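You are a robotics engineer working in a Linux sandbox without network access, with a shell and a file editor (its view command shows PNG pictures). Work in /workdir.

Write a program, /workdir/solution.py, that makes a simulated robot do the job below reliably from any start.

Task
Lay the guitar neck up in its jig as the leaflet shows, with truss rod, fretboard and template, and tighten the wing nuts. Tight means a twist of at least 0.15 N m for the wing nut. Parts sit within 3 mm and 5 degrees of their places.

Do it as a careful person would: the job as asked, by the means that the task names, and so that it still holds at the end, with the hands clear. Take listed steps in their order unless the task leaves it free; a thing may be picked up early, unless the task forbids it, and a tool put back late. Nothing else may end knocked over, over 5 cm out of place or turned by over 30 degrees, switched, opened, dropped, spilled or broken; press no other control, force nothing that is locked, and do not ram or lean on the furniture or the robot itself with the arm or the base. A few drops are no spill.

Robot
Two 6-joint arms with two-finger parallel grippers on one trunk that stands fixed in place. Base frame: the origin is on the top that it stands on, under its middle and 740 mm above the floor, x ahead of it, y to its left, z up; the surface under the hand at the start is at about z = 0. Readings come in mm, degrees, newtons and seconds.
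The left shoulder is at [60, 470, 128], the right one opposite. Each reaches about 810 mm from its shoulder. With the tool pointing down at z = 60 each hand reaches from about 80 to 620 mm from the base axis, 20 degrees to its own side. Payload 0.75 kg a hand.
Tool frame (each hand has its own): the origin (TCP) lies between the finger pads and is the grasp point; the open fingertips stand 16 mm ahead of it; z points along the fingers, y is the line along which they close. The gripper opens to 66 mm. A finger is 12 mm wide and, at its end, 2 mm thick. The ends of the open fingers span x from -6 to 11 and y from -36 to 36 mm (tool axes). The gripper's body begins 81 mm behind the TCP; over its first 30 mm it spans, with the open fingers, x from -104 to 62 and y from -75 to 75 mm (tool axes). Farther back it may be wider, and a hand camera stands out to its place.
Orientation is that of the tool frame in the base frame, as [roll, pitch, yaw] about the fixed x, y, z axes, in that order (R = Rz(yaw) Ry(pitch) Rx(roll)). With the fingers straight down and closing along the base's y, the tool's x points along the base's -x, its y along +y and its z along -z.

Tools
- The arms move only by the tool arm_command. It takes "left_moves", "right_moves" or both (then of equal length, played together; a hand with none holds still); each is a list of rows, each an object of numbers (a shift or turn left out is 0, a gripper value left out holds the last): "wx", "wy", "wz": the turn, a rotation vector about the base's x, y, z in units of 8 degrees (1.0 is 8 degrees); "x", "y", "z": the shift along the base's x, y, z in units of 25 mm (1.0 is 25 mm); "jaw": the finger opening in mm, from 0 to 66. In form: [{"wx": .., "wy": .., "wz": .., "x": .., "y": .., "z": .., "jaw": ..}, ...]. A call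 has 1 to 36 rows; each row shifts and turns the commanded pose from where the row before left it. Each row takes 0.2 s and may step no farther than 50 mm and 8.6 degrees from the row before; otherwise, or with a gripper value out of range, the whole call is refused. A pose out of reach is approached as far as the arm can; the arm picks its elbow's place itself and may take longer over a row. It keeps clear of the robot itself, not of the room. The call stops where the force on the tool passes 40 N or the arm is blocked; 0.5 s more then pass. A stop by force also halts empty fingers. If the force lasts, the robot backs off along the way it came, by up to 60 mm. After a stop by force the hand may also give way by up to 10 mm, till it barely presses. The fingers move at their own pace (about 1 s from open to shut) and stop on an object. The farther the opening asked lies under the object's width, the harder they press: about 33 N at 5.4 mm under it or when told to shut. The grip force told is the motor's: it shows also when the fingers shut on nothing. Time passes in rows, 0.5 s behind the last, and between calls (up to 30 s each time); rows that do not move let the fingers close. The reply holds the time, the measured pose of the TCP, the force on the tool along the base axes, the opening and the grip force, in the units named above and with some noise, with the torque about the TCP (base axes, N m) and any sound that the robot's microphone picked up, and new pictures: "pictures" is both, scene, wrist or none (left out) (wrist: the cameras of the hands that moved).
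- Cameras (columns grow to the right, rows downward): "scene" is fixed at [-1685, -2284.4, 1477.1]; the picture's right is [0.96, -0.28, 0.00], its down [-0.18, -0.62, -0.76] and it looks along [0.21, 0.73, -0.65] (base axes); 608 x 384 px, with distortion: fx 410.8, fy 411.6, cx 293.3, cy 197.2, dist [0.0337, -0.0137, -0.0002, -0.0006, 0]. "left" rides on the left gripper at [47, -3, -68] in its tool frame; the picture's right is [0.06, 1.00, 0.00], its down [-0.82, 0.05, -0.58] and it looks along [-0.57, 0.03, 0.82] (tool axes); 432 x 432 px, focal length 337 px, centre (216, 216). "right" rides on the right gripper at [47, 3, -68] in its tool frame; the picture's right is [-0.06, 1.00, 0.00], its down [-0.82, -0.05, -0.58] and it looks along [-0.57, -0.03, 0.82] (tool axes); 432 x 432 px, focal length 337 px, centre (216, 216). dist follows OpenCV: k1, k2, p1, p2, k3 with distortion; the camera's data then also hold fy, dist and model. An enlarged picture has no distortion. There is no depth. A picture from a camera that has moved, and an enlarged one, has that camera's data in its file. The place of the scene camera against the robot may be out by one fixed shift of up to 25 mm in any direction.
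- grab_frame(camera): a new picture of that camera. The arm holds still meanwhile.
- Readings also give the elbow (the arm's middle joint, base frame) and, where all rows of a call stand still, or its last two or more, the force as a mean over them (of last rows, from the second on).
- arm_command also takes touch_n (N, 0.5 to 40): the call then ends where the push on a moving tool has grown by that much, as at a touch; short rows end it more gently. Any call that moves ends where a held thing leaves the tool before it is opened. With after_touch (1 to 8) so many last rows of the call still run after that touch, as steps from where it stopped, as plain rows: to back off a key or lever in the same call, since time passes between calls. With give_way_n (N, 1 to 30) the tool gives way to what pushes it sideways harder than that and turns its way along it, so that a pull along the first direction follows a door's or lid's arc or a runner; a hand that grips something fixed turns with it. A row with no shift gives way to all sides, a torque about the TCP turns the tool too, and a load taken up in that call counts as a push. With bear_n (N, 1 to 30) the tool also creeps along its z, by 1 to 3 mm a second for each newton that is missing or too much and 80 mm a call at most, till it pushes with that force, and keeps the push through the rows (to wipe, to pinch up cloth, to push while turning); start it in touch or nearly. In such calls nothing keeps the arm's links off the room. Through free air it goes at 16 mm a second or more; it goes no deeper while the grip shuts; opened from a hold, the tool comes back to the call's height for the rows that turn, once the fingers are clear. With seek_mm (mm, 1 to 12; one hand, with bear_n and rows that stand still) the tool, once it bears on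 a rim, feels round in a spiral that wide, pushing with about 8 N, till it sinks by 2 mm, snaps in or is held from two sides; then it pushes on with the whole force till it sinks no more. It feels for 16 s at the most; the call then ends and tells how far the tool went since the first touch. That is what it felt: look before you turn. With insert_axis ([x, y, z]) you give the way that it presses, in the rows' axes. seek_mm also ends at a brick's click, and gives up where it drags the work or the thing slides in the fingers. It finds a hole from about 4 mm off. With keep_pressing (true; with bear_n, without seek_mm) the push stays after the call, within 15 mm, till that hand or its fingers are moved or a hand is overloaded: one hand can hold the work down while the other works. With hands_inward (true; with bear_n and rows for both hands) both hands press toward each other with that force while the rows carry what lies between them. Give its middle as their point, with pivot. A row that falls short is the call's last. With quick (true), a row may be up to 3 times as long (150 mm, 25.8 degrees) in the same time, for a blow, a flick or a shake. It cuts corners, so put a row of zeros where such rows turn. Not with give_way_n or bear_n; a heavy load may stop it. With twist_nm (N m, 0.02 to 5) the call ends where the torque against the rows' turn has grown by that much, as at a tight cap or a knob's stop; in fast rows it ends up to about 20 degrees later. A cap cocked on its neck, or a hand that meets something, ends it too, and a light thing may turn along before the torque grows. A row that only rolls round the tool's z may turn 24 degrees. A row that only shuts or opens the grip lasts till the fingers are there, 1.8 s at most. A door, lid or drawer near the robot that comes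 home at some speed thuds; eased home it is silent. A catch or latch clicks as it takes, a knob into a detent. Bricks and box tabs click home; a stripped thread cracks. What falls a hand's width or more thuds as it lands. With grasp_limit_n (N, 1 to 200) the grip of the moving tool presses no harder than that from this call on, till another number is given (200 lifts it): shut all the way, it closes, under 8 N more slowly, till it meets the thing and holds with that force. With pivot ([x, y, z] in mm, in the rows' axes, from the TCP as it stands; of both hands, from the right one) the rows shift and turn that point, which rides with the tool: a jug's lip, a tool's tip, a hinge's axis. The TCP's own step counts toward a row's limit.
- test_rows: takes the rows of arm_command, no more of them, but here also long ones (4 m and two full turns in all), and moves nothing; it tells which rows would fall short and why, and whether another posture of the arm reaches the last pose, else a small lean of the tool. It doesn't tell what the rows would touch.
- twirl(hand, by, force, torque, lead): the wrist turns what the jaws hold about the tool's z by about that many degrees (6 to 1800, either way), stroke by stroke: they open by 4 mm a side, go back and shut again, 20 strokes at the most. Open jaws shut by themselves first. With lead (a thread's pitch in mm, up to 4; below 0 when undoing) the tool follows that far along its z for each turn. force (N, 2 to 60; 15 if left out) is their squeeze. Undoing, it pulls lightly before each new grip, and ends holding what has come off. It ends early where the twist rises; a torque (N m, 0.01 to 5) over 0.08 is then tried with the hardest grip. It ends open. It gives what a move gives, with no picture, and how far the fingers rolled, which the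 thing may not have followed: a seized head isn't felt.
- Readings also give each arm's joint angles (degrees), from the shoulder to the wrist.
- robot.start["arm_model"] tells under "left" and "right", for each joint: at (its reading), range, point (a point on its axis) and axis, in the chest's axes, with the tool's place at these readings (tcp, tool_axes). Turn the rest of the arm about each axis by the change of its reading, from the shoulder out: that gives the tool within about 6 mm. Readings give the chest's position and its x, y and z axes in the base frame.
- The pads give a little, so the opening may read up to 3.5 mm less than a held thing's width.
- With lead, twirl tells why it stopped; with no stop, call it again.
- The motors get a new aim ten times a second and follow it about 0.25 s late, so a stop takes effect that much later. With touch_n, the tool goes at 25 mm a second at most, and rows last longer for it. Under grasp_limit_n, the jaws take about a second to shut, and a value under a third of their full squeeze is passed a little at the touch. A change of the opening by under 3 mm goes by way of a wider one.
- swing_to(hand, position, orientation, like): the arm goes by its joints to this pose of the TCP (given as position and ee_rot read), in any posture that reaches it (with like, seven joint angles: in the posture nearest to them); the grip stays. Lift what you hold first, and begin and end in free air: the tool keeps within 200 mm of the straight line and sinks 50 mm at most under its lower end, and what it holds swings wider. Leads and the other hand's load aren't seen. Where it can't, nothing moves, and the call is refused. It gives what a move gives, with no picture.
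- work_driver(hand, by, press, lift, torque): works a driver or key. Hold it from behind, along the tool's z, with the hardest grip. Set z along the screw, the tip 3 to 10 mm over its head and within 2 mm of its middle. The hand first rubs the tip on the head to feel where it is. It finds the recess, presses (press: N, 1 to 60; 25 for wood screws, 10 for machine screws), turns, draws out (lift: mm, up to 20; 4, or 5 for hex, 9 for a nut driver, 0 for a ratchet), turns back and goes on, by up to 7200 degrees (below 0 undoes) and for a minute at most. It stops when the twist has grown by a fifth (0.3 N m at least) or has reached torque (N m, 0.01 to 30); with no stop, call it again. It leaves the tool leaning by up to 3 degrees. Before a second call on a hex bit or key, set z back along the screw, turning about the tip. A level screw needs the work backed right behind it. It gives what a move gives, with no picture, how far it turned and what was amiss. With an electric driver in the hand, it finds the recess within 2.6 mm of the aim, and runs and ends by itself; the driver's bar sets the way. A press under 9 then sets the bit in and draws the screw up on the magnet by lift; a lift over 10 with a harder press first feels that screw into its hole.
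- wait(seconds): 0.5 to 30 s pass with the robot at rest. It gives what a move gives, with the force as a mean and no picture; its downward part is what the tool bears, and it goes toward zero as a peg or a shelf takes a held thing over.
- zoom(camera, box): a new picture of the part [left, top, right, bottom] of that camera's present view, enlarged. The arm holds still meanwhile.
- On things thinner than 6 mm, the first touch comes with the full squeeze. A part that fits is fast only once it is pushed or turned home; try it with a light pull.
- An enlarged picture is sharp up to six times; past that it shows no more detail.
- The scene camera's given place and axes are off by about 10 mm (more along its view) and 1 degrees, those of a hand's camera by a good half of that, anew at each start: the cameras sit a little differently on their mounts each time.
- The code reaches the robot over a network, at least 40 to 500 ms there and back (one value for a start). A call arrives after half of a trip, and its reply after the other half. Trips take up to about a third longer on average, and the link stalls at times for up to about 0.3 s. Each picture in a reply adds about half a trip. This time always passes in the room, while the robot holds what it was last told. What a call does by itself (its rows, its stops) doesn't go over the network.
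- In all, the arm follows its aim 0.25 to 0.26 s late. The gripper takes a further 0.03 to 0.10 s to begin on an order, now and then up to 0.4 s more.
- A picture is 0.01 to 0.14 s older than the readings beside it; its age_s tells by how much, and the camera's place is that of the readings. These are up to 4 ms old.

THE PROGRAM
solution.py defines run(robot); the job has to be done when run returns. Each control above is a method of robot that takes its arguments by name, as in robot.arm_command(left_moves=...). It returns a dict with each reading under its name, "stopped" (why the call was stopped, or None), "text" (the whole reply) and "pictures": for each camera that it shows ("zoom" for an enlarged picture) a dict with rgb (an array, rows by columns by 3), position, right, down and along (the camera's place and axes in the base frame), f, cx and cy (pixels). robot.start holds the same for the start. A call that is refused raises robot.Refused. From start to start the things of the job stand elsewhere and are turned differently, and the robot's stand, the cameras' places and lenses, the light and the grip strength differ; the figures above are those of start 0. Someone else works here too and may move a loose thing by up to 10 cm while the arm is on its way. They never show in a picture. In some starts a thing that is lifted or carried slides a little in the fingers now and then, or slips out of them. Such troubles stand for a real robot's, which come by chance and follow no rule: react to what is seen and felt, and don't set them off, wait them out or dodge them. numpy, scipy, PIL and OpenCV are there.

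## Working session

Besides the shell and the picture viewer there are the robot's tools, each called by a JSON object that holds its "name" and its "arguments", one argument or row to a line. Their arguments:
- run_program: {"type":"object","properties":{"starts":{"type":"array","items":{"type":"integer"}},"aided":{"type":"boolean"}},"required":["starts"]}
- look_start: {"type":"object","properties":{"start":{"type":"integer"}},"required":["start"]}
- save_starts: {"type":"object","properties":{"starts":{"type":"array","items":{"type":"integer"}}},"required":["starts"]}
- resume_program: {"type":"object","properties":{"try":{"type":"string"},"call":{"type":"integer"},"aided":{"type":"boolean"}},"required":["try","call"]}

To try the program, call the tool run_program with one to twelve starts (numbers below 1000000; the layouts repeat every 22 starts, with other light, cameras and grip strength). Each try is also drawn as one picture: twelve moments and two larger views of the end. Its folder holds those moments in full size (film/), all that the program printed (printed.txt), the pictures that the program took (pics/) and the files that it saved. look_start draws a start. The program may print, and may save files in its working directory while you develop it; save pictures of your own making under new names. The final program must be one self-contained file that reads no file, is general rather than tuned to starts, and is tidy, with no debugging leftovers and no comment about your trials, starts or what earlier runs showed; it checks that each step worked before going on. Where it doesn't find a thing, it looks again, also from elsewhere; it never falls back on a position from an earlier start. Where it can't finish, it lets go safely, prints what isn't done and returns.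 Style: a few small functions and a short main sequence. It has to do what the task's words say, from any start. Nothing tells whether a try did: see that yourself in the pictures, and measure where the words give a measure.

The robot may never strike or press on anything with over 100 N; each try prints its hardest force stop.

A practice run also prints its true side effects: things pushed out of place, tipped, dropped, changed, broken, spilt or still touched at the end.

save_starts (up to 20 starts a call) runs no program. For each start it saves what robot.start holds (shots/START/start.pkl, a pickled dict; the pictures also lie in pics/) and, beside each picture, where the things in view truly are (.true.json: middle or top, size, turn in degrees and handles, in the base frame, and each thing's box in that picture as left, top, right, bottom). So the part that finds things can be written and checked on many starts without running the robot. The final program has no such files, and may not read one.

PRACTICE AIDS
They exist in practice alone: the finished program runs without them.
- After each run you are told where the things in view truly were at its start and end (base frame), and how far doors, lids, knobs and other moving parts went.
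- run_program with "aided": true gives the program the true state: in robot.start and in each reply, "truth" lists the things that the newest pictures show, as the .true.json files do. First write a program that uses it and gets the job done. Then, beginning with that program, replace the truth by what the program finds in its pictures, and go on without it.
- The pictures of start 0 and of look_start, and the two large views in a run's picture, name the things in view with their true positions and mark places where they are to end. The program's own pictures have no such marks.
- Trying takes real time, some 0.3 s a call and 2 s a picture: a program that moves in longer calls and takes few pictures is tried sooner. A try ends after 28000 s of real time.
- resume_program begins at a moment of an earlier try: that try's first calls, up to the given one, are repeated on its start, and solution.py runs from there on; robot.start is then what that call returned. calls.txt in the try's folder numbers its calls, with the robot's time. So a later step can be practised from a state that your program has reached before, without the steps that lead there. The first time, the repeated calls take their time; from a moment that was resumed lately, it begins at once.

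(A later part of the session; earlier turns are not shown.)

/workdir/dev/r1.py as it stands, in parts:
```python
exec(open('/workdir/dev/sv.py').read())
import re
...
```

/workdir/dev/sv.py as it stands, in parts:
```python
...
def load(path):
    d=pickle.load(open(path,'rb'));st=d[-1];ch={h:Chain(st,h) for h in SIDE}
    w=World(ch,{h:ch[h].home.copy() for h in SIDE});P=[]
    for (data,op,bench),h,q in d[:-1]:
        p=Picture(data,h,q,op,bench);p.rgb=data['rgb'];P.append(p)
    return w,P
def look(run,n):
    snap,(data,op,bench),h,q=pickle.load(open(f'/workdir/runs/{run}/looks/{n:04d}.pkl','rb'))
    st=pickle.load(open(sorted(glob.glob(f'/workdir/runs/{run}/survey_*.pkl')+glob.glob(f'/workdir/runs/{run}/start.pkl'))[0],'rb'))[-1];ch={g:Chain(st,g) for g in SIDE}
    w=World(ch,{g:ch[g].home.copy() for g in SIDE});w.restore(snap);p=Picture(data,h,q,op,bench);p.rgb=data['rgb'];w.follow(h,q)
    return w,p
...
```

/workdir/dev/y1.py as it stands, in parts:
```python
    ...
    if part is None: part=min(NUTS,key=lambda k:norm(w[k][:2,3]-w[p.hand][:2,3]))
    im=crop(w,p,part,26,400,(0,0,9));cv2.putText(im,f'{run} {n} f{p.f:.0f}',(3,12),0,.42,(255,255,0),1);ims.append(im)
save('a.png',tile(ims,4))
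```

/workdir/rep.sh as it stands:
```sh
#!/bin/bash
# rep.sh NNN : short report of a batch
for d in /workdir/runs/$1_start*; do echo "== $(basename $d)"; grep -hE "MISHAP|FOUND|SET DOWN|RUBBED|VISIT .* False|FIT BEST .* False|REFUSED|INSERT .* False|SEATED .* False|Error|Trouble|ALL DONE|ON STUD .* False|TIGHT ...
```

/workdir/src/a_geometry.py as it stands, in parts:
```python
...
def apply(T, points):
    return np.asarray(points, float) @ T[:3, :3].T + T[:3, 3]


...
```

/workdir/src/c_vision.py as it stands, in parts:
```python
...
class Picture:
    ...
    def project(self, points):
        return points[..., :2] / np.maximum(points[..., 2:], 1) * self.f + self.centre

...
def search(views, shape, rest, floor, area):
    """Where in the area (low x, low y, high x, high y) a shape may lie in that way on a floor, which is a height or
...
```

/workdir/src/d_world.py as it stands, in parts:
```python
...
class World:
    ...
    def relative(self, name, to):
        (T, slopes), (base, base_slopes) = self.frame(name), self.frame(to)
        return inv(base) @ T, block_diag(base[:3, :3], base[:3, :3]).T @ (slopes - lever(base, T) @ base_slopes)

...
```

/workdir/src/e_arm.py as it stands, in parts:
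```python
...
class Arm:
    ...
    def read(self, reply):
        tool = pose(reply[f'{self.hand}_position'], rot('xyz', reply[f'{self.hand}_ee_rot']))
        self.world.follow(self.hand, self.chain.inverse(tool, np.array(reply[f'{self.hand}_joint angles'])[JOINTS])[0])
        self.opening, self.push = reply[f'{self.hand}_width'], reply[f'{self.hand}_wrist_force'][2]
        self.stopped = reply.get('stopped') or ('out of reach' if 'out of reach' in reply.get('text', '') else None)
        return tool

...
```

```bash
cd /workdir; python3 - <<'P'
import re,glob
for d in sorted(glob.glob('runs/0*_start*')):
    try: L=open(d+'/printed.txt').read().split('\n')
    except: continue
    out=[]
    for i,l in enumerate(L):
        if m:=re.search(r'(INSERT|SEATED) rod (\w+) \[(.*)\]',l):
            v=[float(x) for x in m[3].split()]
            s='s' if any('SOUGHT' in k for k in L[i-2:i]) else ''
            out.append(f"{m[1][0]}{s}{m[2][0]}({v[0]:.1f},{v[1]:.1f},{v[2]:.1f},y{v[5]:.1f})")
    s=' '.join(out)
    if 'IF' in s or 'Is' in s: print(d[5:],s[:230])
P
```

```text
012_start2 IF(0.1,0.0,2.3,y0.7) IF(0.3,-0.8,2.6,y0.5)
027_start18 IF(-0.5,0.7,9.8,y0.4) IT(1.0,0.3,8.4,y0.2) SF(0.9,-0.1,9.7,y-0.1) SF(4.6,1.5,9.0,y0.2) SF(4.6,0.7,8.1,y-0.2) SF(4.6,0.6,8.3,y-0.2) SF(4.6,0.5,11.1,y0.2) SF(7.4,-0.3,10.0,y-0.2) IT(0.7,-0.3,7.1,y0.1) ST(0.6,0.1,0.1,y0.2)
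029_start34 IF(-0.6,1.0,11.0,y0.1) IsF(2.5,-6.8,13.1,y-0.2) IF(1.9,-2.3,12.5,y0.1) IsF(-0.8,-2.6,10.9,y-0.8) IT(0.6,-0.2,7.6,y0.0) ST(0.3,0.2,0.1,y0.3)
030_start31 IF(1.7,-0.3,9.3,y-0.2) IsF(-1.1,0.8,9.5,y1.7) IF(0.5,0.1,9.6,y-0.1) IsF(1.6,-0.6,10.1,y1.8) IT(-0.1,-0.0,6.1,y0.2) ST(0.4,0.1,0.1,y0.2)
030_start40 IF(0.3,-0.6,9.3,y0.1) IsF(2.2,1.0,10.6,y0.2) IF(0.0,-0.3,10.4,y-0.2) IsF(1.9,-1.5,10.9,y1.5) IT(1.8,-0.2,7.8,y-0.2) ST(1.0,-1.0,0.1,y-0.0)
031_start47 IF(0.2,-1.1,9.4,y0.1) IsT(3.2,4.4,8.0,y-1.4) SF(0.0,0.5,5.2,y-0.0) SF(0.0,1.1,3.8,y-0.2) SF(0.0,1.0,3.8,y-0.1) SF(0.0,1.0,3.5,y-0.1) SF(0.0,0.9,3.6,y-0.1) SF(0.0,0.8,3.5,y-0.1) SF(0.0,0.8,3.6,y-0.1) SF(0.0,0.8,3.5,y-0.1) SF(0.0,0.
031_start52 IF(0.7,0.1,10.6,y0.2) IsT(-4.6,-3.7,7.9,y0.5) SF(0.0,0.0,0.0,y0.0) SF(0.0,0.0,0.0,y0.0) IF(1.3,0.2,10.8,y0.0) IsT(-0.9,-1.2,6.5,y-0.1) SF(-2.0,-0.0,5.0,y0.4) SF(-0.3,0.6,3.2,y-0.1) SF(-0.0,0.5,3.4,y-0.2) SF(0.0,0.3,4.0,y-0.1) SF(0
031_start54 IF(0.6,-0.6,10.2,y0.2) IsF(4.0,6.0,13.1,y-0.4) IF(0.4,0.9,12.2,y0.3) IsF(2.5,1.2,11.8,y0.3) IT(0.2,0.7,8.0,y-0.0) ST(0.5,0.1,0.1,y0.3)
```

View /workdir/pics/a.png

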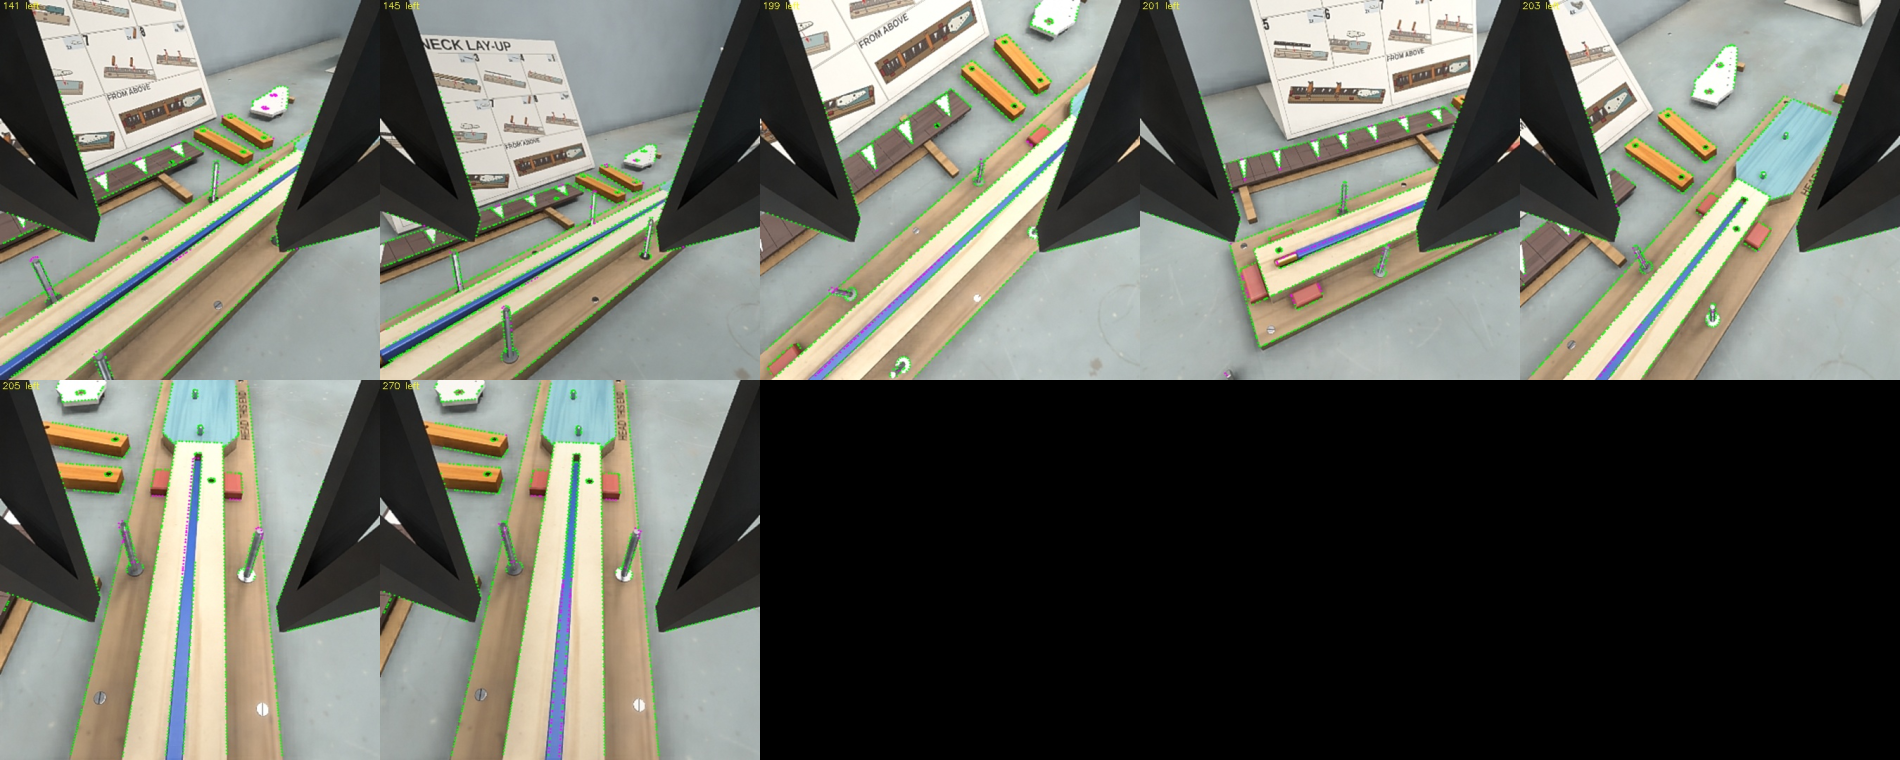

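```bash
cd /workdir; ./rep.sh 031 | grep -v "SET DOWN \(pin 0\|bar\|nut\)" | awk '/^==/{p=($0!~/start4[57]|start52/)} p' | cut -c1-150; cat lk.py; cat dev/sv.py
```

```text
== 031_start46
[48 79s] INSERT neck False [-0.92 -0.13  4.14 -0.02  0.19 -0.12]
[184 284s] INSERT pin 1 False [-0.78  0.13  8.85 -0.08  0.23 -0.11]
[713 1302s] ALL DONE
== 031_start48
[151 211s] INSERT pin 0 False [ 1.08  0.28  8.9  -0.06 -0.12 -0.  ]
[199 271s] INSERT pin 1 False [ 2.44  0.69 10.31  0.04 -0.14 -0.22]
[249 334s] INSERT board False [ 1.71 -0.2   9.27  0.29 -0.39  0.28]
[295 401s] INSERT template False [-1.44  0.37  9.99  0.16  0.17 -0.25]
[373 520s] MISHAP Mishap is not where it was in make_sure < take < fetch < pick_for < put_in
[382 530s] FOUND AGAIN bar 0 (576.0,-276.5,3.3 yaw -9.34 tilt 1.73) TRUE bar 0 [577.0, -278.0, 8.0] yaw -9.0 tilt 0 z [0.0, 16.0]
[654 1028s] INSERT nut 1 False [ 0.41  1.93  5.39  0.44 -0.73  0.12]
[806 1320s] ALL DONE
== 031_start49
[270 440s] MISHAP Mishap is not where it was in make_sure < take < fetch < pick_for < put_in
[280 455s] FOUND AGAIN bar 1 (107.1,-20.6,1.6 yaw -156.25 tilt 0.83) TRUE bar 1 [106.0, -15.0, 8.0] yaw 24.0 tilt 0 z [0.0, 16.0]
[761 1458s] ALL DONE
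== 031_start50
[705 1310s] ALL DONE
== 031_start51
[225 340s] INSERT template False [-1.22  0.18 10.64 -0.06  0.19  0.09]
[248 407s] MISHAP Mishap is not where it was in make_sure < take < fetch < pick_for < put_in
[257 419s] FOUND AGAIN bar 1 (530.1,3.2,3.9 yaw 85.49 tilt 1.28) TRUE bar 1 [524.0, 1.0, 8.0] yaw -95.0 tilt 0 z [0.0, 16.0]
[675 1230s] CHECKPOINT TIGHT nut 1 False cpu 50
    raise Trouble(f'not tight: {", ".join(loose)}')
<run_path>.Trouble: not tight: nut 1
== 031_start53
[51 80s] INSERT neck False [-1.55 -0.18  4.    0.16  0.4  -0.11]
[233 336s] INSERT board False [ 2.07 -0.66 15.66  0.25 -0.59  0.18]
[770 1285s] ALL DONE
== 031_start54
[32 53s] MISHAP Slipped slips from the fingers in arrive < <genexpr> < send < glide < bring < lower_into < put_in
[33 54s] MISHAP Slipped slips from the fingers in arrive < <genexpr> < send < set_jaw < free_hand
[44 68s] FOUND AGAIN neck (245.2,-46.7,-0.9 yaw -93.66 tilt 0.30) TRUE neck [245.0, -49.0, 13.0] yaw -94.0 tilt 0 z [0.0, 26.0]
[74 113s] INSERT neck False [-0.01 -0.01  3.94  0.13  0.18 -0.17]
[125 197s] INSERT rod False [ 0.59 -0.58 10.21 -0.04  0.06  0.25]
[140 231s] INSERT rod False [ 4.04  6.05 13.12  0.13 -0.47 -0.41]
[155 249s] INSERT rod False [ 0.43  0.89 12.19  0.24 -0.31  0.26]
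[170 283s] INSERT rod False [ 2.52  1.23 11.84  0.39 -0.59  0.27]
[171 284s] MISHAP Mishap does not go in in lower_into < put_in < fit_rod
[184 303s] SET DOWN rod (462.9,129.5,12.0 yaw -85.01 tilt 0.00)
[195 320s] FOUND AGAIN rod (464.4,129.8,11.4 yaw -84.96 tilt 0.26) TRUE rod [465.0, 126.0, 17.0] yaw -85.0 tilt 0 z [12.0, 21.0]
[848 1450s] ALL DONE
== 031_start55
[97 159s] SEATED rod False [-0.32  0.42  4.93  0.41  1.3   0.17]
[108 183s] RUBBED
[288 476s] MISHAP Slipped slips from the fingers in arrive < <genexpr> < send < glide < shift < lift < take < fetch < pick_for < put_in
[289 478s] MISHAP Slipped slips from the fingers in arrive < <genexpr> < send < set_jaw < free_hand
[298 489s] FOUND AGAIN bar 0 (514.2,-161.4,-1.3 yaw 103.07 tilt 0.85) TRUE bar 0 [513.0, -162.0, 8.0] yaw -77.0 tilt 0 z [0.0, 16.0]
[801 1523s] ALL DONE
== 031_start56
[222 324s] INSERT board False [ 0.05  0.81 15.83  0.26 -0.43  0.07]
[263 376s] INSERT template False [-0.83  0.36  9.96 -0.07  0.21 -0.2 ]
[766 1316s] ALL DONE
import sys,cv2,glob,numpy as np
# lk.py run first last [columns] [size]
run=sys.argv[1];fs=sorted(glob.glob(f'/workdir/runs/{run}/*.jpg' if '/' in run else f'/workdir/runs/{run}/looks/*.jpg'))
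if ',' in sys.argv[2]: want=set(map(int,sys.argv[2].strip(',').split(',')));fs=[f for f in fs if int(f[-8:-4]) in want];a=sys.argv[3:]
else: fs=[f for f in fs if int(sys.argv[2])<=int(f[-8:-4])<=int(sys.argv[3])];a=sys.argv[4:]
c=int(a[0]) if a else 4;z=int(a[1]) if len(a)>1 else 480
ims=[cv2.resize(cv2.imread(f),(z,z),interpolation=cv2.INTER_AREA) for f in fs]
while len(ims)%c: ims.append(ims[0]*0)
cv2.imwrite('/workdir/pics/a.png',np.vstack([np.hstack(ims[i:i+c]) for i in range(0,len(ims),c)]))
exec(open('/workdir/dev/lib.py').read())
def load(path):
    d=pickle.load(open(path,'rb'));st=d[-1];ch={h:Chain(st,h) for h in SIDE}
    w=World(ch,{h:ch[h].home.copy() for h in SIDE});P=[]
    for (data,op,bench),h,q in d[:-1]:
        p=Picture(data,h,q,op,bench);p.rgb=data['rgb'];P.append(p)
    return w,P
def look(run,n):
    snap,(data,op,bench),h,q=pickle.load(open(f'/workdir/runs/{run}/looks/{n:04d}.pkl','rb'))
    st=pickle.load(open(sorted(glob.glob(f'/workdir/runs/{run}/survey_*.pkl')+glob.glob(f'/workdir/runs/{run}/start.pkl'))[0],'rb'))[-1];ch={g:Chain(st,g) for g in SIDE}
    w=World(ch,{g:ch[g].home.copy() for g in SIDE});w.restore(snap);p=Picture(data,h,q,op,bench);p.rgb=data['rgb'];w.follow(h,q)
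    return w,p
def crop(w,p,part,mm=22,out=400,at=(0,0,13)):
    c=apply(w.relative(part,(p.hand,'camera'))[0],at);u=p.project(c);r=mm*p.f/c[2];z=out/2/r
    M=np.array([[z,0,out/2-z*(u[0]-.5)-.5],[0,z,out/2-z*(u[1]-.5)-.5]]);im=cv2.warpAffine(p.rgb,M,(out,out),flags=cv2.INTER_CUBIC)
    for n in w.parts():
        px,nm,sl,col,dk=visible_edges(p,SHAPES[kind_of(n)],w.relative(n,(p.hand,'camera'))[0],w.solids(p,n))
        if not len(px): continue
        m,o,_=find_edges(p,px,nm,col,dk,3);ok=((m>.15)&(abs(o)<1.5)).any(1)
        for v,g in zip(px,ok): cv2.circle(im,tuple(np.int32(((v-u)*z+out/2-.5)*8)),10,(0,255,0) if g else (255,0,255),-1,cv2.LINE_AA,3)
    return np.ascontiguousarray(im[::-1,::-1])
```

```bash
cd /workdir; tail -5 dev/sv.py | cut -c1-200; cat > /tmp/v.py <<'P'
exec(open('/workdir/dev/sv.py').read())
def raw(run,n,at,mm=35,out=470):
    w,p=look(run,n);c=apply(w.relative('neck',(p.hand,'camera'))[0],at);u=p.project(c);r=mm*p.f/c[2];z=out/2/r
    M=np.array([[z,0,out/2-z*(u[0]-.5)-.5],[0,z,out/2-z*(u[1]-.5)-.5]]);im=cv2.warpAffine(p.rgb,M,(out,out),flags=cv2.INTER_CUBIC)
    im=np.ascontiguousarray(im[::-1,::-1]);cv2.putText(im,f'{run} {n}',(3,12),0,.42,(255,255,0),1);return im
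R='031_start47'
ims=[raw(R,201,(-290,0,22)),raw(R,203,(105,0,22)),raw(R,205,(105,0,22)),raw(R,205,(-100,0,22)),raw(R,141,(-100,0,22)),raw(R,160,(-100,0,22)),raw(R,273,(-100,0,22)),raw('031_start52',114,(-290,0,22))]
cv2.imwrite('/workdir/pics/a.png',np.vstack([np.hstack(ims[:4]),np.hstack(ims[4:])])[...,::-1])
P
OMP_NUM_THREADS=1 python3 /tmp/v.py; grep "TRUE rod" runs/031_start47/printed.txt | sed -n '9,24p' | cut -c1-100;  grep "TRUE rod" runs/031_start52/printed.txt | sed -n '22,40p' | cut -c1-100; python3 - <<'P'
import json,glob
for t in json.load(open(sorted(glob.glob('/workdir/shots/*/pics/*.true.json')+glob.glob('/workdir/shots/*/*.true.json'))[0])):
    if 'rod' in str(t): print(t)
P
```

```text
        px,nm,sl,col,dk=visible_edges(p,SHAPES[kind_of(n)],w.relative(n,(p.hand,'camera'))[0],w.solids(p,n))
        if not len(px): continue
        m,o,_=find_edges(p,px,nm,col,dk,3);ok=((m>.15)&(abs(o)<1.5)).any(1)
        for v,g in zip(px,ok): cv2.circle(im,tuple(np.int32(((v-u)*z+out/2-.5)*8)),10,(0,255,0) if g else (255,0,255),-1,cv2.LINE_AA,3)
    return np.ascontiguousarray(im[::-1,::-1])
[121 175s]     TRUE rod [365.0, 153.0, 70.0] yaw -90.0 tilt 1 z [64.0, 75.0] est (360.1,152.6,65.9 y
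[124 177s]     TRUE rod [365.0, 152.0, 70.0] yaw -90.0 tilt 1 z [65.0, 75.0] est (360.1,152.3,66.9 y
[127 181s]     TRUE rod [364.0, 154.0, 51.0] yaw -90.0 tilt 0 z [45.0, 56.0] est (359.6,154.0,48.1 y
[128 181s]     TRUE rod [364.0, 154.0, 50.0] yaw -90.0 tilt 0 z [45.0, 56.0] est (359.7,144.0,47.9 y
[141 215s]     TRUE rod [369.0, 160.0, 39.0] yaw -90.0 tilt 1 z [30.0, 49.0] est (363.6,156.7,36.5 y
[143 216s]     TRUE rod [369.0, 160.0, 39.0] yaw -90.0 tilt 1 z [30.0, 49.0] est (363.7,156.7,36.5 y
[145 219s]     TRUE rod [369.0, 160.0, 39.0] yaw -90.0 tilt 1 z [30.0, 49.0] est (363.6,156.9,35.8 y
[160 243s]     TRUE rod [369.0, 160.0, 39.0] yaw -90.0 tilt 91 z [29.0, 49.0] est (363.5,156.9,35.8 
[162 244s]     TRUE rod [369.0, 160.0, 39.0] yaw -90.0 tilt 91 z [29.0, 49.0] est (364.1,156.9,35.8 
[164 246s]     TRUE rod [369.0, 160.0, 39.0] yaw -90.0 tilt 91 z [29.0, 49.0] est (364.2,156.9,34.4 
[177 268s]     TRUE rod [369.0, 160.0, 39.0] yaw -90.0 tilt 91 z [29.0, 49.0] est (363.5,157.0,35.6 
[179 270s]     TRUE rod [369.0, 160.0, 39.0] yaw -90.0 tilt 91 z [29.0, 49.0] est (364.0,156.9,35.6 
[181 272s]     TRUE rod [369.0, 160.0, 39.0] yaw -90.0 tilt 91 z [29.0, 49.0] est (364.2,157.0,34.4 
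[193 291s]     TRUE rod [368.0, 160.0, 39.0] yaw -90.0 tilt 91 z [29.0, 49.0] est (363.5,157.0,35.1 
[195 293s]     TRUE rod [368.0, 160.0, 39.0] yaw -90.0 tilt 91 z [29.0, 49.0] est (364.0,156.9,35.2 
[197 295s]     TRUE rod [368.0, 160.0, 39.0] yaw -90.0 tilt 91 z [29.0, 49.0] est (364.1,157.0,34.1 
[141 212s]     TRUE rod [367.0, 64.0, 39.0] yaw -90.0 tilt 1 z [30.0, 49.0] est (369.8,69.8,37.1 yaw
[147 220s]     TRUE rod [368.0, 64.0, 79.0] yaw -90.0 tilt 2 z [67.0, 91.0] est (370.7,72.0,78.2 yaw
[149 222s]     TRUE rod [368.0, 56.0, 126.0] yaw -90.0 tilt 1 z [117.0, 135.0] est (370.8,64.7,126.0
[151 224s]     TRUE rod [371.0, 55.0, 63.0] yaw -90.0 tilt 1 z [56.0, 71.0] est (373.5,63.1,62.5 yaw
[154 226s]     TRUE rod [371.0, 55.0, 63.0] yaw -90.0 tilt 1 z [55.0, 70.0] est (373.6,58.6,59.2 yaw
[156 228s]     TRUE rod [370.0, 60.0, 49.0] yaw -90.0 tilt 1 z [44.0, 53.0] est (372.5,62.9,44.5 yaw
[157 228s]     TRUE rod [370.0, 60.0, 48.0] yaw -90.0 tilt 1 z [43.0, 53.0] est (372.6,63.0,44.7 yaw
[162 235s]     TRUE rod [370.0, 58.0, 65.0] yaw -90.0 tilt 1 z [59.0, 71.0] est (373.1,61.3,62.4 yaw
[165 236s]     TRUE rod [371.0, 58.0, 66.0] yaw -90.0 tilt 2 z [60.0, 71.0] est (373.2,60.6,62.5 yaw
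[168 240s]     TRUE rod [371.0, 59.0, 49.0] yaw -90.0 tilt 1 z [44.0, 54.0] est (373.4,61.5,46.1 yaw
[169 240s]     TRUE rod [371.0, 59.0, 49.0] yaw -90.0 tilt 1 z [44.0, 53.0] est (373.3,61.9,45.4 yaw
[182 276s]     TRUE rod [368.0, 60.0, 39.0] yaw -90.0 tilt 58 z [27.0, 50.0] est (371.1,60.2,34.2 ya
[184 278s]     TRUE rod [368.0, 60.0, 39.0] yaw -90.0 tilt 58 z [27.0, 50.0] est (370.8,61.5,34.1 ya
[186 280s]     TRUE rod [368.0, 60.0, 39.0] yaw -90.0 tilt 58 z [27.0, 50.0] est (370.7,62.4,35.1 ya
[199 301s]     TRUE rod [367.0, 61.0, 39.0] yaw -90.0 tilt 89 z [28.0, 49.0] est (370.7,60.3,33.7 ya
[201 303s]     TRUE rod [367.0, 61.0, 39.0] yaw -90.0 tilt 89 z [28.0, 49.0] est (371.2,60.7,33.1 ya
[203 305s]     TRUE rod [367.0, 61.0, 39.0] yaw -90.0 tilt 89 z [28.0, 49.0] est (371.2,60.7,33.2 ya
[217 328s]     TRUE rod [367.0, 61.0, 39.0] yaw -90.0 tilt 89 z [28.0, 49.0] est (370.6,60.3,33.9 ya
[219 331s]     TRUE rod [367.0, 61.0, 39.0] yaw -90.0 tilt 89 z [28.0, 49.0] est (371.0,60.4,33.4 yaTraceback (most recent call last):
  File "/tmp/v.py", line 7, in <module>
    ims=[raw(R,201,(-290,0,22)),raw(R,203,(105,0,22)),raw(R,205,(105,0,22)),raw(R,205,(-100,0,22)),raw(R,141,(-100,0,22)),raw(R,160,(-100,0,22)),raw(R,273,(-100,0,22)),raw('031_start52',114,(-290,0,22))]
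                                                      ~~~^^^^^^^^^^^^^^^^^^
  File "/tmp/v.py", line 3, in raw
    w,p=look(run,n);c=apply(w.relative('neck',(p.hand,'camera'))[0],at);u=p.project(c);r=mm*p.f/c[2];z=out/2/r
        ~~~~^^^^^^^
  File "<string>", line 9, in look
FileNotFoundError: [Errno 2] No such file or directory: '/workdir/runs/031_start47/looks/0205.pkl'
```

View /workdir/pics/a.png

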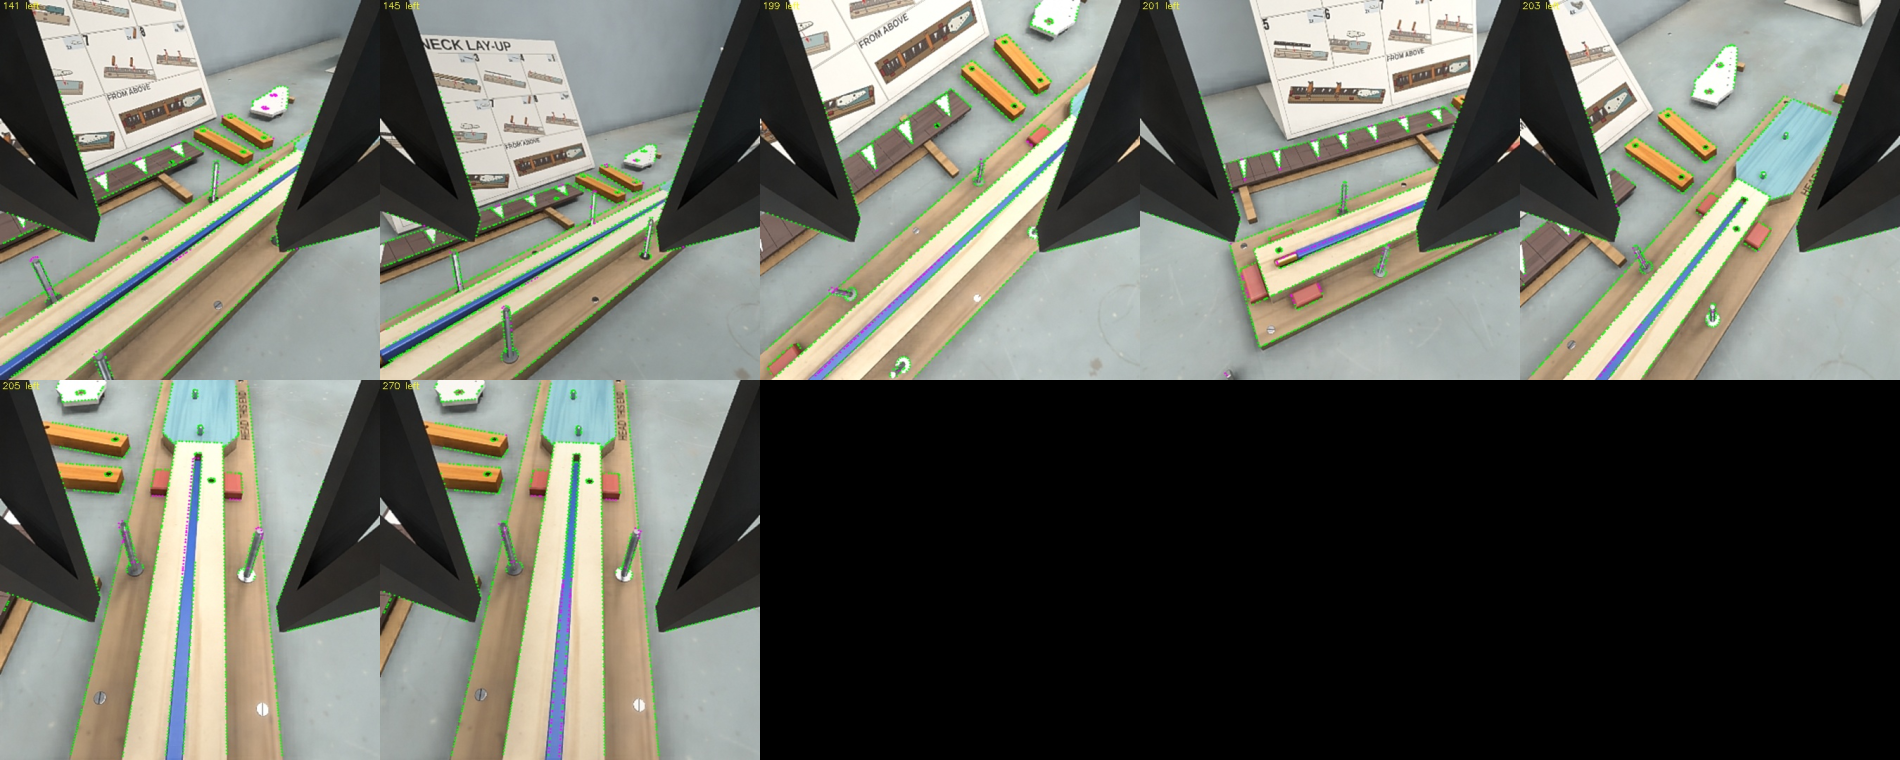

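```bash
cd /workdir; for r in 029_start35 030_start36 031_start55; do echo $r; grep -E "TRUE rod|RUBBED|INSERT rod|TRUE neck|SEATED rod" runs/$r/printed.txt | grep -B3 -A8 "INSERT rod" | cut -c1-125; grep "TRUE neck" runs/$r/printed.txt | tail -1 | cut -c1-120; done; python3 - <<'P'
import re,glob,collections,numpy as np
R=collections.defaultdict(list); RAD=dict(neck=330, rod=214, board=210, template=65, bar=46, pin=0, nut=0)
for d in sorted(glob.glob('runs/029_start*')+glob.glob('runs/03*_start*')):
    L=open(d+'/printed.txt').read().split('\n')
    for i,l in enumerate(L):
        if m:=re.search(r'INSERT (\w+).* (True|False)',l):
            j=next(j for j in range(i,0,-1) if ' settle ' in L[j])
            if any('SOUGHT' in k for k in L[j:i]): ok=False
            else: ok=m[2]=='True'
            v=[float(x) for x in re.search(r'settle \w+ \[(.*?)\]',L[j])[1].split()]
            n=int(L[j].split()[0][1:])-int(L[j-1].split()[0][1:])
            R[m[1]].append((np.hypot(np.hypot(*v[:2]),np.radians(v[5])*RAD[m[1]]),ok,n,abs(v[0]),abs(v[1]),abs(v[5])))
for k,v in R.items():
    v=np.array(v,float); c=v[:,0]<.46
    print(k,len(v),'converged',c.sum(),'ok',v[c,1].mean().round(2),'| not',(~c).sum(),'ok',v[~c,1].mean().round(2),'miss',np.median(v[~c,0]).round(2),'tries',np.bincount(v[:,2].astype(int)),'rms',np.sqrt((v[~c,3:]**2).mean(0)).round(2))
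P
```

```text
029_start35
[78 109s]     TRUE rod [368.0, 257.0, 66.0] yaw -90.0 tilt 3 z [58.0, 74.0] est (364.3,254.0,60.4 yaw -89.93 tilt 0.49)
[80 112s]     TRUE rod [368.0, 257.0, 52.0] yaw -90.0 tilt 2 z [48.0, 57.0] est (363.4,254.5,45.7 yaw -89.80 tilt 0.10)
[81 112s]     TRUE rod [368.0, 257.0, 52.0] yaw -90.0 tilt 2 z [47.0, 57.0] est (363.5,254.0,46.5 yaw -89.81 tilt 0.17)
[87 122s] INSERT rod True [-0.32 -0.06  6.49 -0.17 -0.03  0.13]
[93 130s]     TRUE rod [368.0, 258.0, 39.0] yaw -90.0 tilt 1 z [30.0, 49.0] est (364.0,253.9,34.8 yaw -90.09 tilt 1.15)
[95 131s]     TRUE rod [368.0, 258.0, 39.0] yaw -90.0 tilt 1 z [30.0, 49.0] est (364.0,253.8,34.9 yaw -89.90 tilt 1.26)
[97 133s]     TRUE rod [368.0, 258.0, 39.0] yaw -90.0 tilt 1 z [30.0, 49.0] est (363.7,253.7,35.1 yaw -89.86 tilt 1.40)
[97 133s] SEATED rod False [0.02 0.37 5.   0.13 1.35 0.09]
[106 150s] RUBBED
[109 153s]     TRUE rod [368.0, 258.0, 34.0] yaw -90.0 tilt 0 z [30.0, 39.0] est (363.4,253.7,31.0 yaw -89.88 tilt 0.66)
[109 153s] SEATED rod True [-0.01  0.33  0.03 -0.01 -0.02  0.43]
[241 330s]     TRUE neck [369.0, 163.0, 31.0] yaw -90.0 tilt 0 z [18.0, 44.0] est (364.3,159.5,18.0 yaw -89.88 tilt 0.19)
[241 330s]     TRUE neck [369.0, 163.0, 31.0] yaw -90.0 tilt 0 z [18.0, 44.0] est (364.3,159.5,18.0 yaw -89.88 tilt 0.19
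030_start36
[79 121s]     TRUE rod [366.0, 157.0, 68.0] yaw -90.0 tilt 2 z [61.0, 75.0] est (363.5,159.1,63.6 yaw -89.85 tilt 0.59)
[81 123s]     TRUE rod [366.0, 156.0, 51.0] yaw -90.0 tilt 2 z [47.0, 56.0] est (362.9,158.8,47.1 yaw -89.75 tilt 0.42)
[82 123s]     TRUE rod [366.0, 156.0, 51.0] yaw -90.0 tilt 2 z [47.0, 56.0] est (362.9,158.5,47.1 yaw -89.70 tilt 0.25)
[88 134s] INSERT rod True [ 0.84  1.08  6.65  0.5  -0.2  -0.07]
[94 142s]     TRUE rod [367.0, 155.0, 39.0] yaw -90.0 tilt 1 z [30.0, 47.0] est (364.9,159.6,34.2 yaw -90.24 tilt 0.90)
[96 144s]     TRUE rod [367.0, 155.0, 39.0] yaw -90.0 tilt 1 z [30.0, 47.0] est (364.8,159.6,34.3 yaw -90.12 tilt 0.98)
[98 146s]     TRUE rod [367.0, 155.0, 39.0] yaw -90.0 tilt 1 z [30.0, 47.0] est (364.8,159.6,35.2 yaw -90.13 tilt 1.16)
[98 146s] SEATED rod False [0.01 0.28 4.91 0.46 1.01 0.  ]
[107 164s] RUBBED
[110 166s]     TRUE rod [367.0, 156.0, 34.0] yaw -90.0 tilt 0 z [30.0, 39.0] est (364.5,159.8,30.5 yaw -90.07 tilt 0.54)
[110 166s] SEATED rod True [-0.    0.06  0.01 -0.   -0.01  0.33]
[262 377s]     TRUE neck [368.0, 62.0, 31.0] yaw -90.0 tilt 0 z [18.0, 44.0] est (365.1,64.8,18.2 yaw -90.23 tilt 0.13)
[262 377s]     TRUE neck [368.0, 62.0, 31.0] yaw -90.0 tilt 0 z [18.0, 44.0] est (365.1,64.8,18.2 yaw -90.23 tilt 0.13)
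031_start55
[78 129s]     TRUE rod [367.0, 58.0, 67.0] yaw -90.0 tilt 1 z [62.0, 72.0] est (368.2,59.4,63.2 yaw -90.05 tilt 0.22)
[80 132s]     TRUE rod [367.0, 57.0, 50.0] yaw -90.0 tilt 1 z [45.0, 55.0] est (367.9,58.7,45.2 yaw -90.20 tilt 0.62)
[81 132s]     TRUE rod [367.0, 57.0, 50.0] yaw -90.0 tilt 1 z [45.0, 55.0] est (367.9,58.3,45.3 yaw -90.17 tilt 0.45)
[87 144s] INSERT rod True [-1.01  0.21  6.82  0.19 -0.1  -0.02]
[93 154s]     TRUE rod [368.0, 58.0, 39.0] yaw -90.0 tilt 1 z [30.0, 49.0] est (369.4,58.3,34.3 yaw -90.27 tilt 0.83)
[95 156s]     TRUE rod [368.0, 58.0, 39.0] yaw -90.0 tilt 1 z [30.0, 49.0] est (369.3,58.5,34.0 yaw -90.03 tilt 1.09)
[97 159s]     TRUE rod [368.0, 58.0, 39.0] yaw -90.0 tilt 1 z [30.0, 49.0] est (369.1,58.6,35.0 yaw -89.98 tilt 1.37)
[97 159s] SEATED rod False [-0.32  0.42  4.93  0.41  1.3   0.17]
[108 183s] RUBBED
[111 186s]     TRUE rod [368.0, 58.0, 34.0] yaw -90.0 tilt 0 z [30.0, 39.0] est (368.9,58.5,30.2 yaw -90.02 tilt 0.38)
[111 186s] SEATED rod True [-0.01  0.16  0.01 -0.   -0.01  0.29]
[249 408s]     TRUE neck [368.0, -37.0, 31.0] yaw -90.0 tilt 0 z [18.0, 44.0] est (368.9,-36.4,18.2 yaw -90.12 tilt 0.10)
[249 408s]     TRUE neck [368.0, -37.0, 31.0] yaw -90.0 tilt 0 z [18.0, 44.0] est (368.9,-36.4,18.2 yaw -90.12 tilt 0.10
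neck 44 converged 9 ok 0.44 | not 35 ok 0.57 miss 1.04 tries [ 0  3  0  1  1 39] rms [0.68 0.7  0.12]
rod 52 converged 17 ok 0.59 | not 35 ok 0.57 miss 1.13 tries [ 0  2  3  3  4 40] rms [0.82 0.92 0.14]
pin 69 converged 45 ok 0.91 | not 24 ok 0.67 miss 1.07 tries [ 0 11 10 11  8 29] rms [0.8  1.02 0.12]
board 39 converged 16 ok 0.88 | not 23 ok 0.57 miss 1.13 tries [ 0  6  3  1  2 27] rms [0.77 1.2  0.14]
template 42 converged 28 ok 0.5 | not 14 ok 0.5 miss 1.25 tries [ 0  7  5  6  5 19] rms [1.23 0.95 0.1 ]
bar 64 converged 40 ok 0.95 | not 24 ok 0.83 miss 0.87 tries [ 0 10  7  5 12 30] rms [0.73 0.71 0.13]
nut 128 converged 86 ok 0.93 | not 42 ok 0.83 miss 0.88 tries [ 0 20 19 26 11 52] rms [0.91 0.82 0.11]
```

```bash
cd /workdir; ls; wc -l src/*; cat build.sh; cat rep.sh; cat sh.sh; cat ed.py
```

```text
__pycache__
build.sh
dev
e1.py
e2.py
e3.py
e4.py
e5.py
e6.py
ed.py
lk.py
mont.py
ov.py
pics
rep.sh
runs
sh.sh
shots
solution.py
src
src_bak_013
src_bak_014
src_bak_017
src_bak_018
src_bak_019
src_bak_020
src_bak_023
src_bak_024
src_bak_026
src_bak_027
src_bak_029
start0
tab.py
  142 src/a_geometry.py
  267 src/b_shapes.py
  265 src/c_vision.py
  185 src/d_world.py
  280 src/e_arm.py
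  184 src/f_find.py
  196 src/g_take.py
  269 src/h_place.py
   99 src/i_nuts.py
   60 src/j_main.py
 1947 total
#!/bin/bash
# usage: build.sh [extra dev files]
cd /workdir; python3 - "$@" <<'P'
import glob,sys
parts=[open(f).read().strip('\n') for f in sorted(glob.glob('src/[a-z]_*.py'))+sys.argv[1:]]
open('solution.py','w').write('\n\n\n'.join(parts)+'\n')
P
python3 -m py_compile solution.py && wc -l solution.py
#!/bin/bash
# rep.sh NNN : short report of a batch
for d in /workdir/runs/$1_start*; do echo "== $(basename $d)"; grep -hE "MISHAP|FOUND|SET DOWN|RUBBED|VISIT .* False|FIT BEST .* False|REFUSED|INSERT .* False|SEATED .* False|Error|Trouble|ALL DONE|ON STUD .* False|TIGHT .* False" $d/printed.txt | sed 's/ < fit_in.*//; s/ < start_nut.*//; s/ < persist.*//; s/ est (.*//; s/ wanted.*//' | cut -c1-150; done
sh () 
{ 
    awk -v a=$2 -v b=$3 '{n=substr($1,2)+0} /^\[/ && n>=a && n<=b' runs/$1/printed.txt | cut -c1-${4:-190}
}
def sub(path,old,new,count=1):
    p='/workdir/'+path;s=open(p).read();assert old in s,(path,old[:60]);open(p,'w').write(s.replace(old,new) if count==0 else s.replace(old,new,count))
def block(path,start,end,new):
    p='/workdir/'+path;s=open(p).read();i=s.index(start);j=len(s) if end is None else s.index(end,i+1);open(p,'w').write(s[:i]+new+s[j:])
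```

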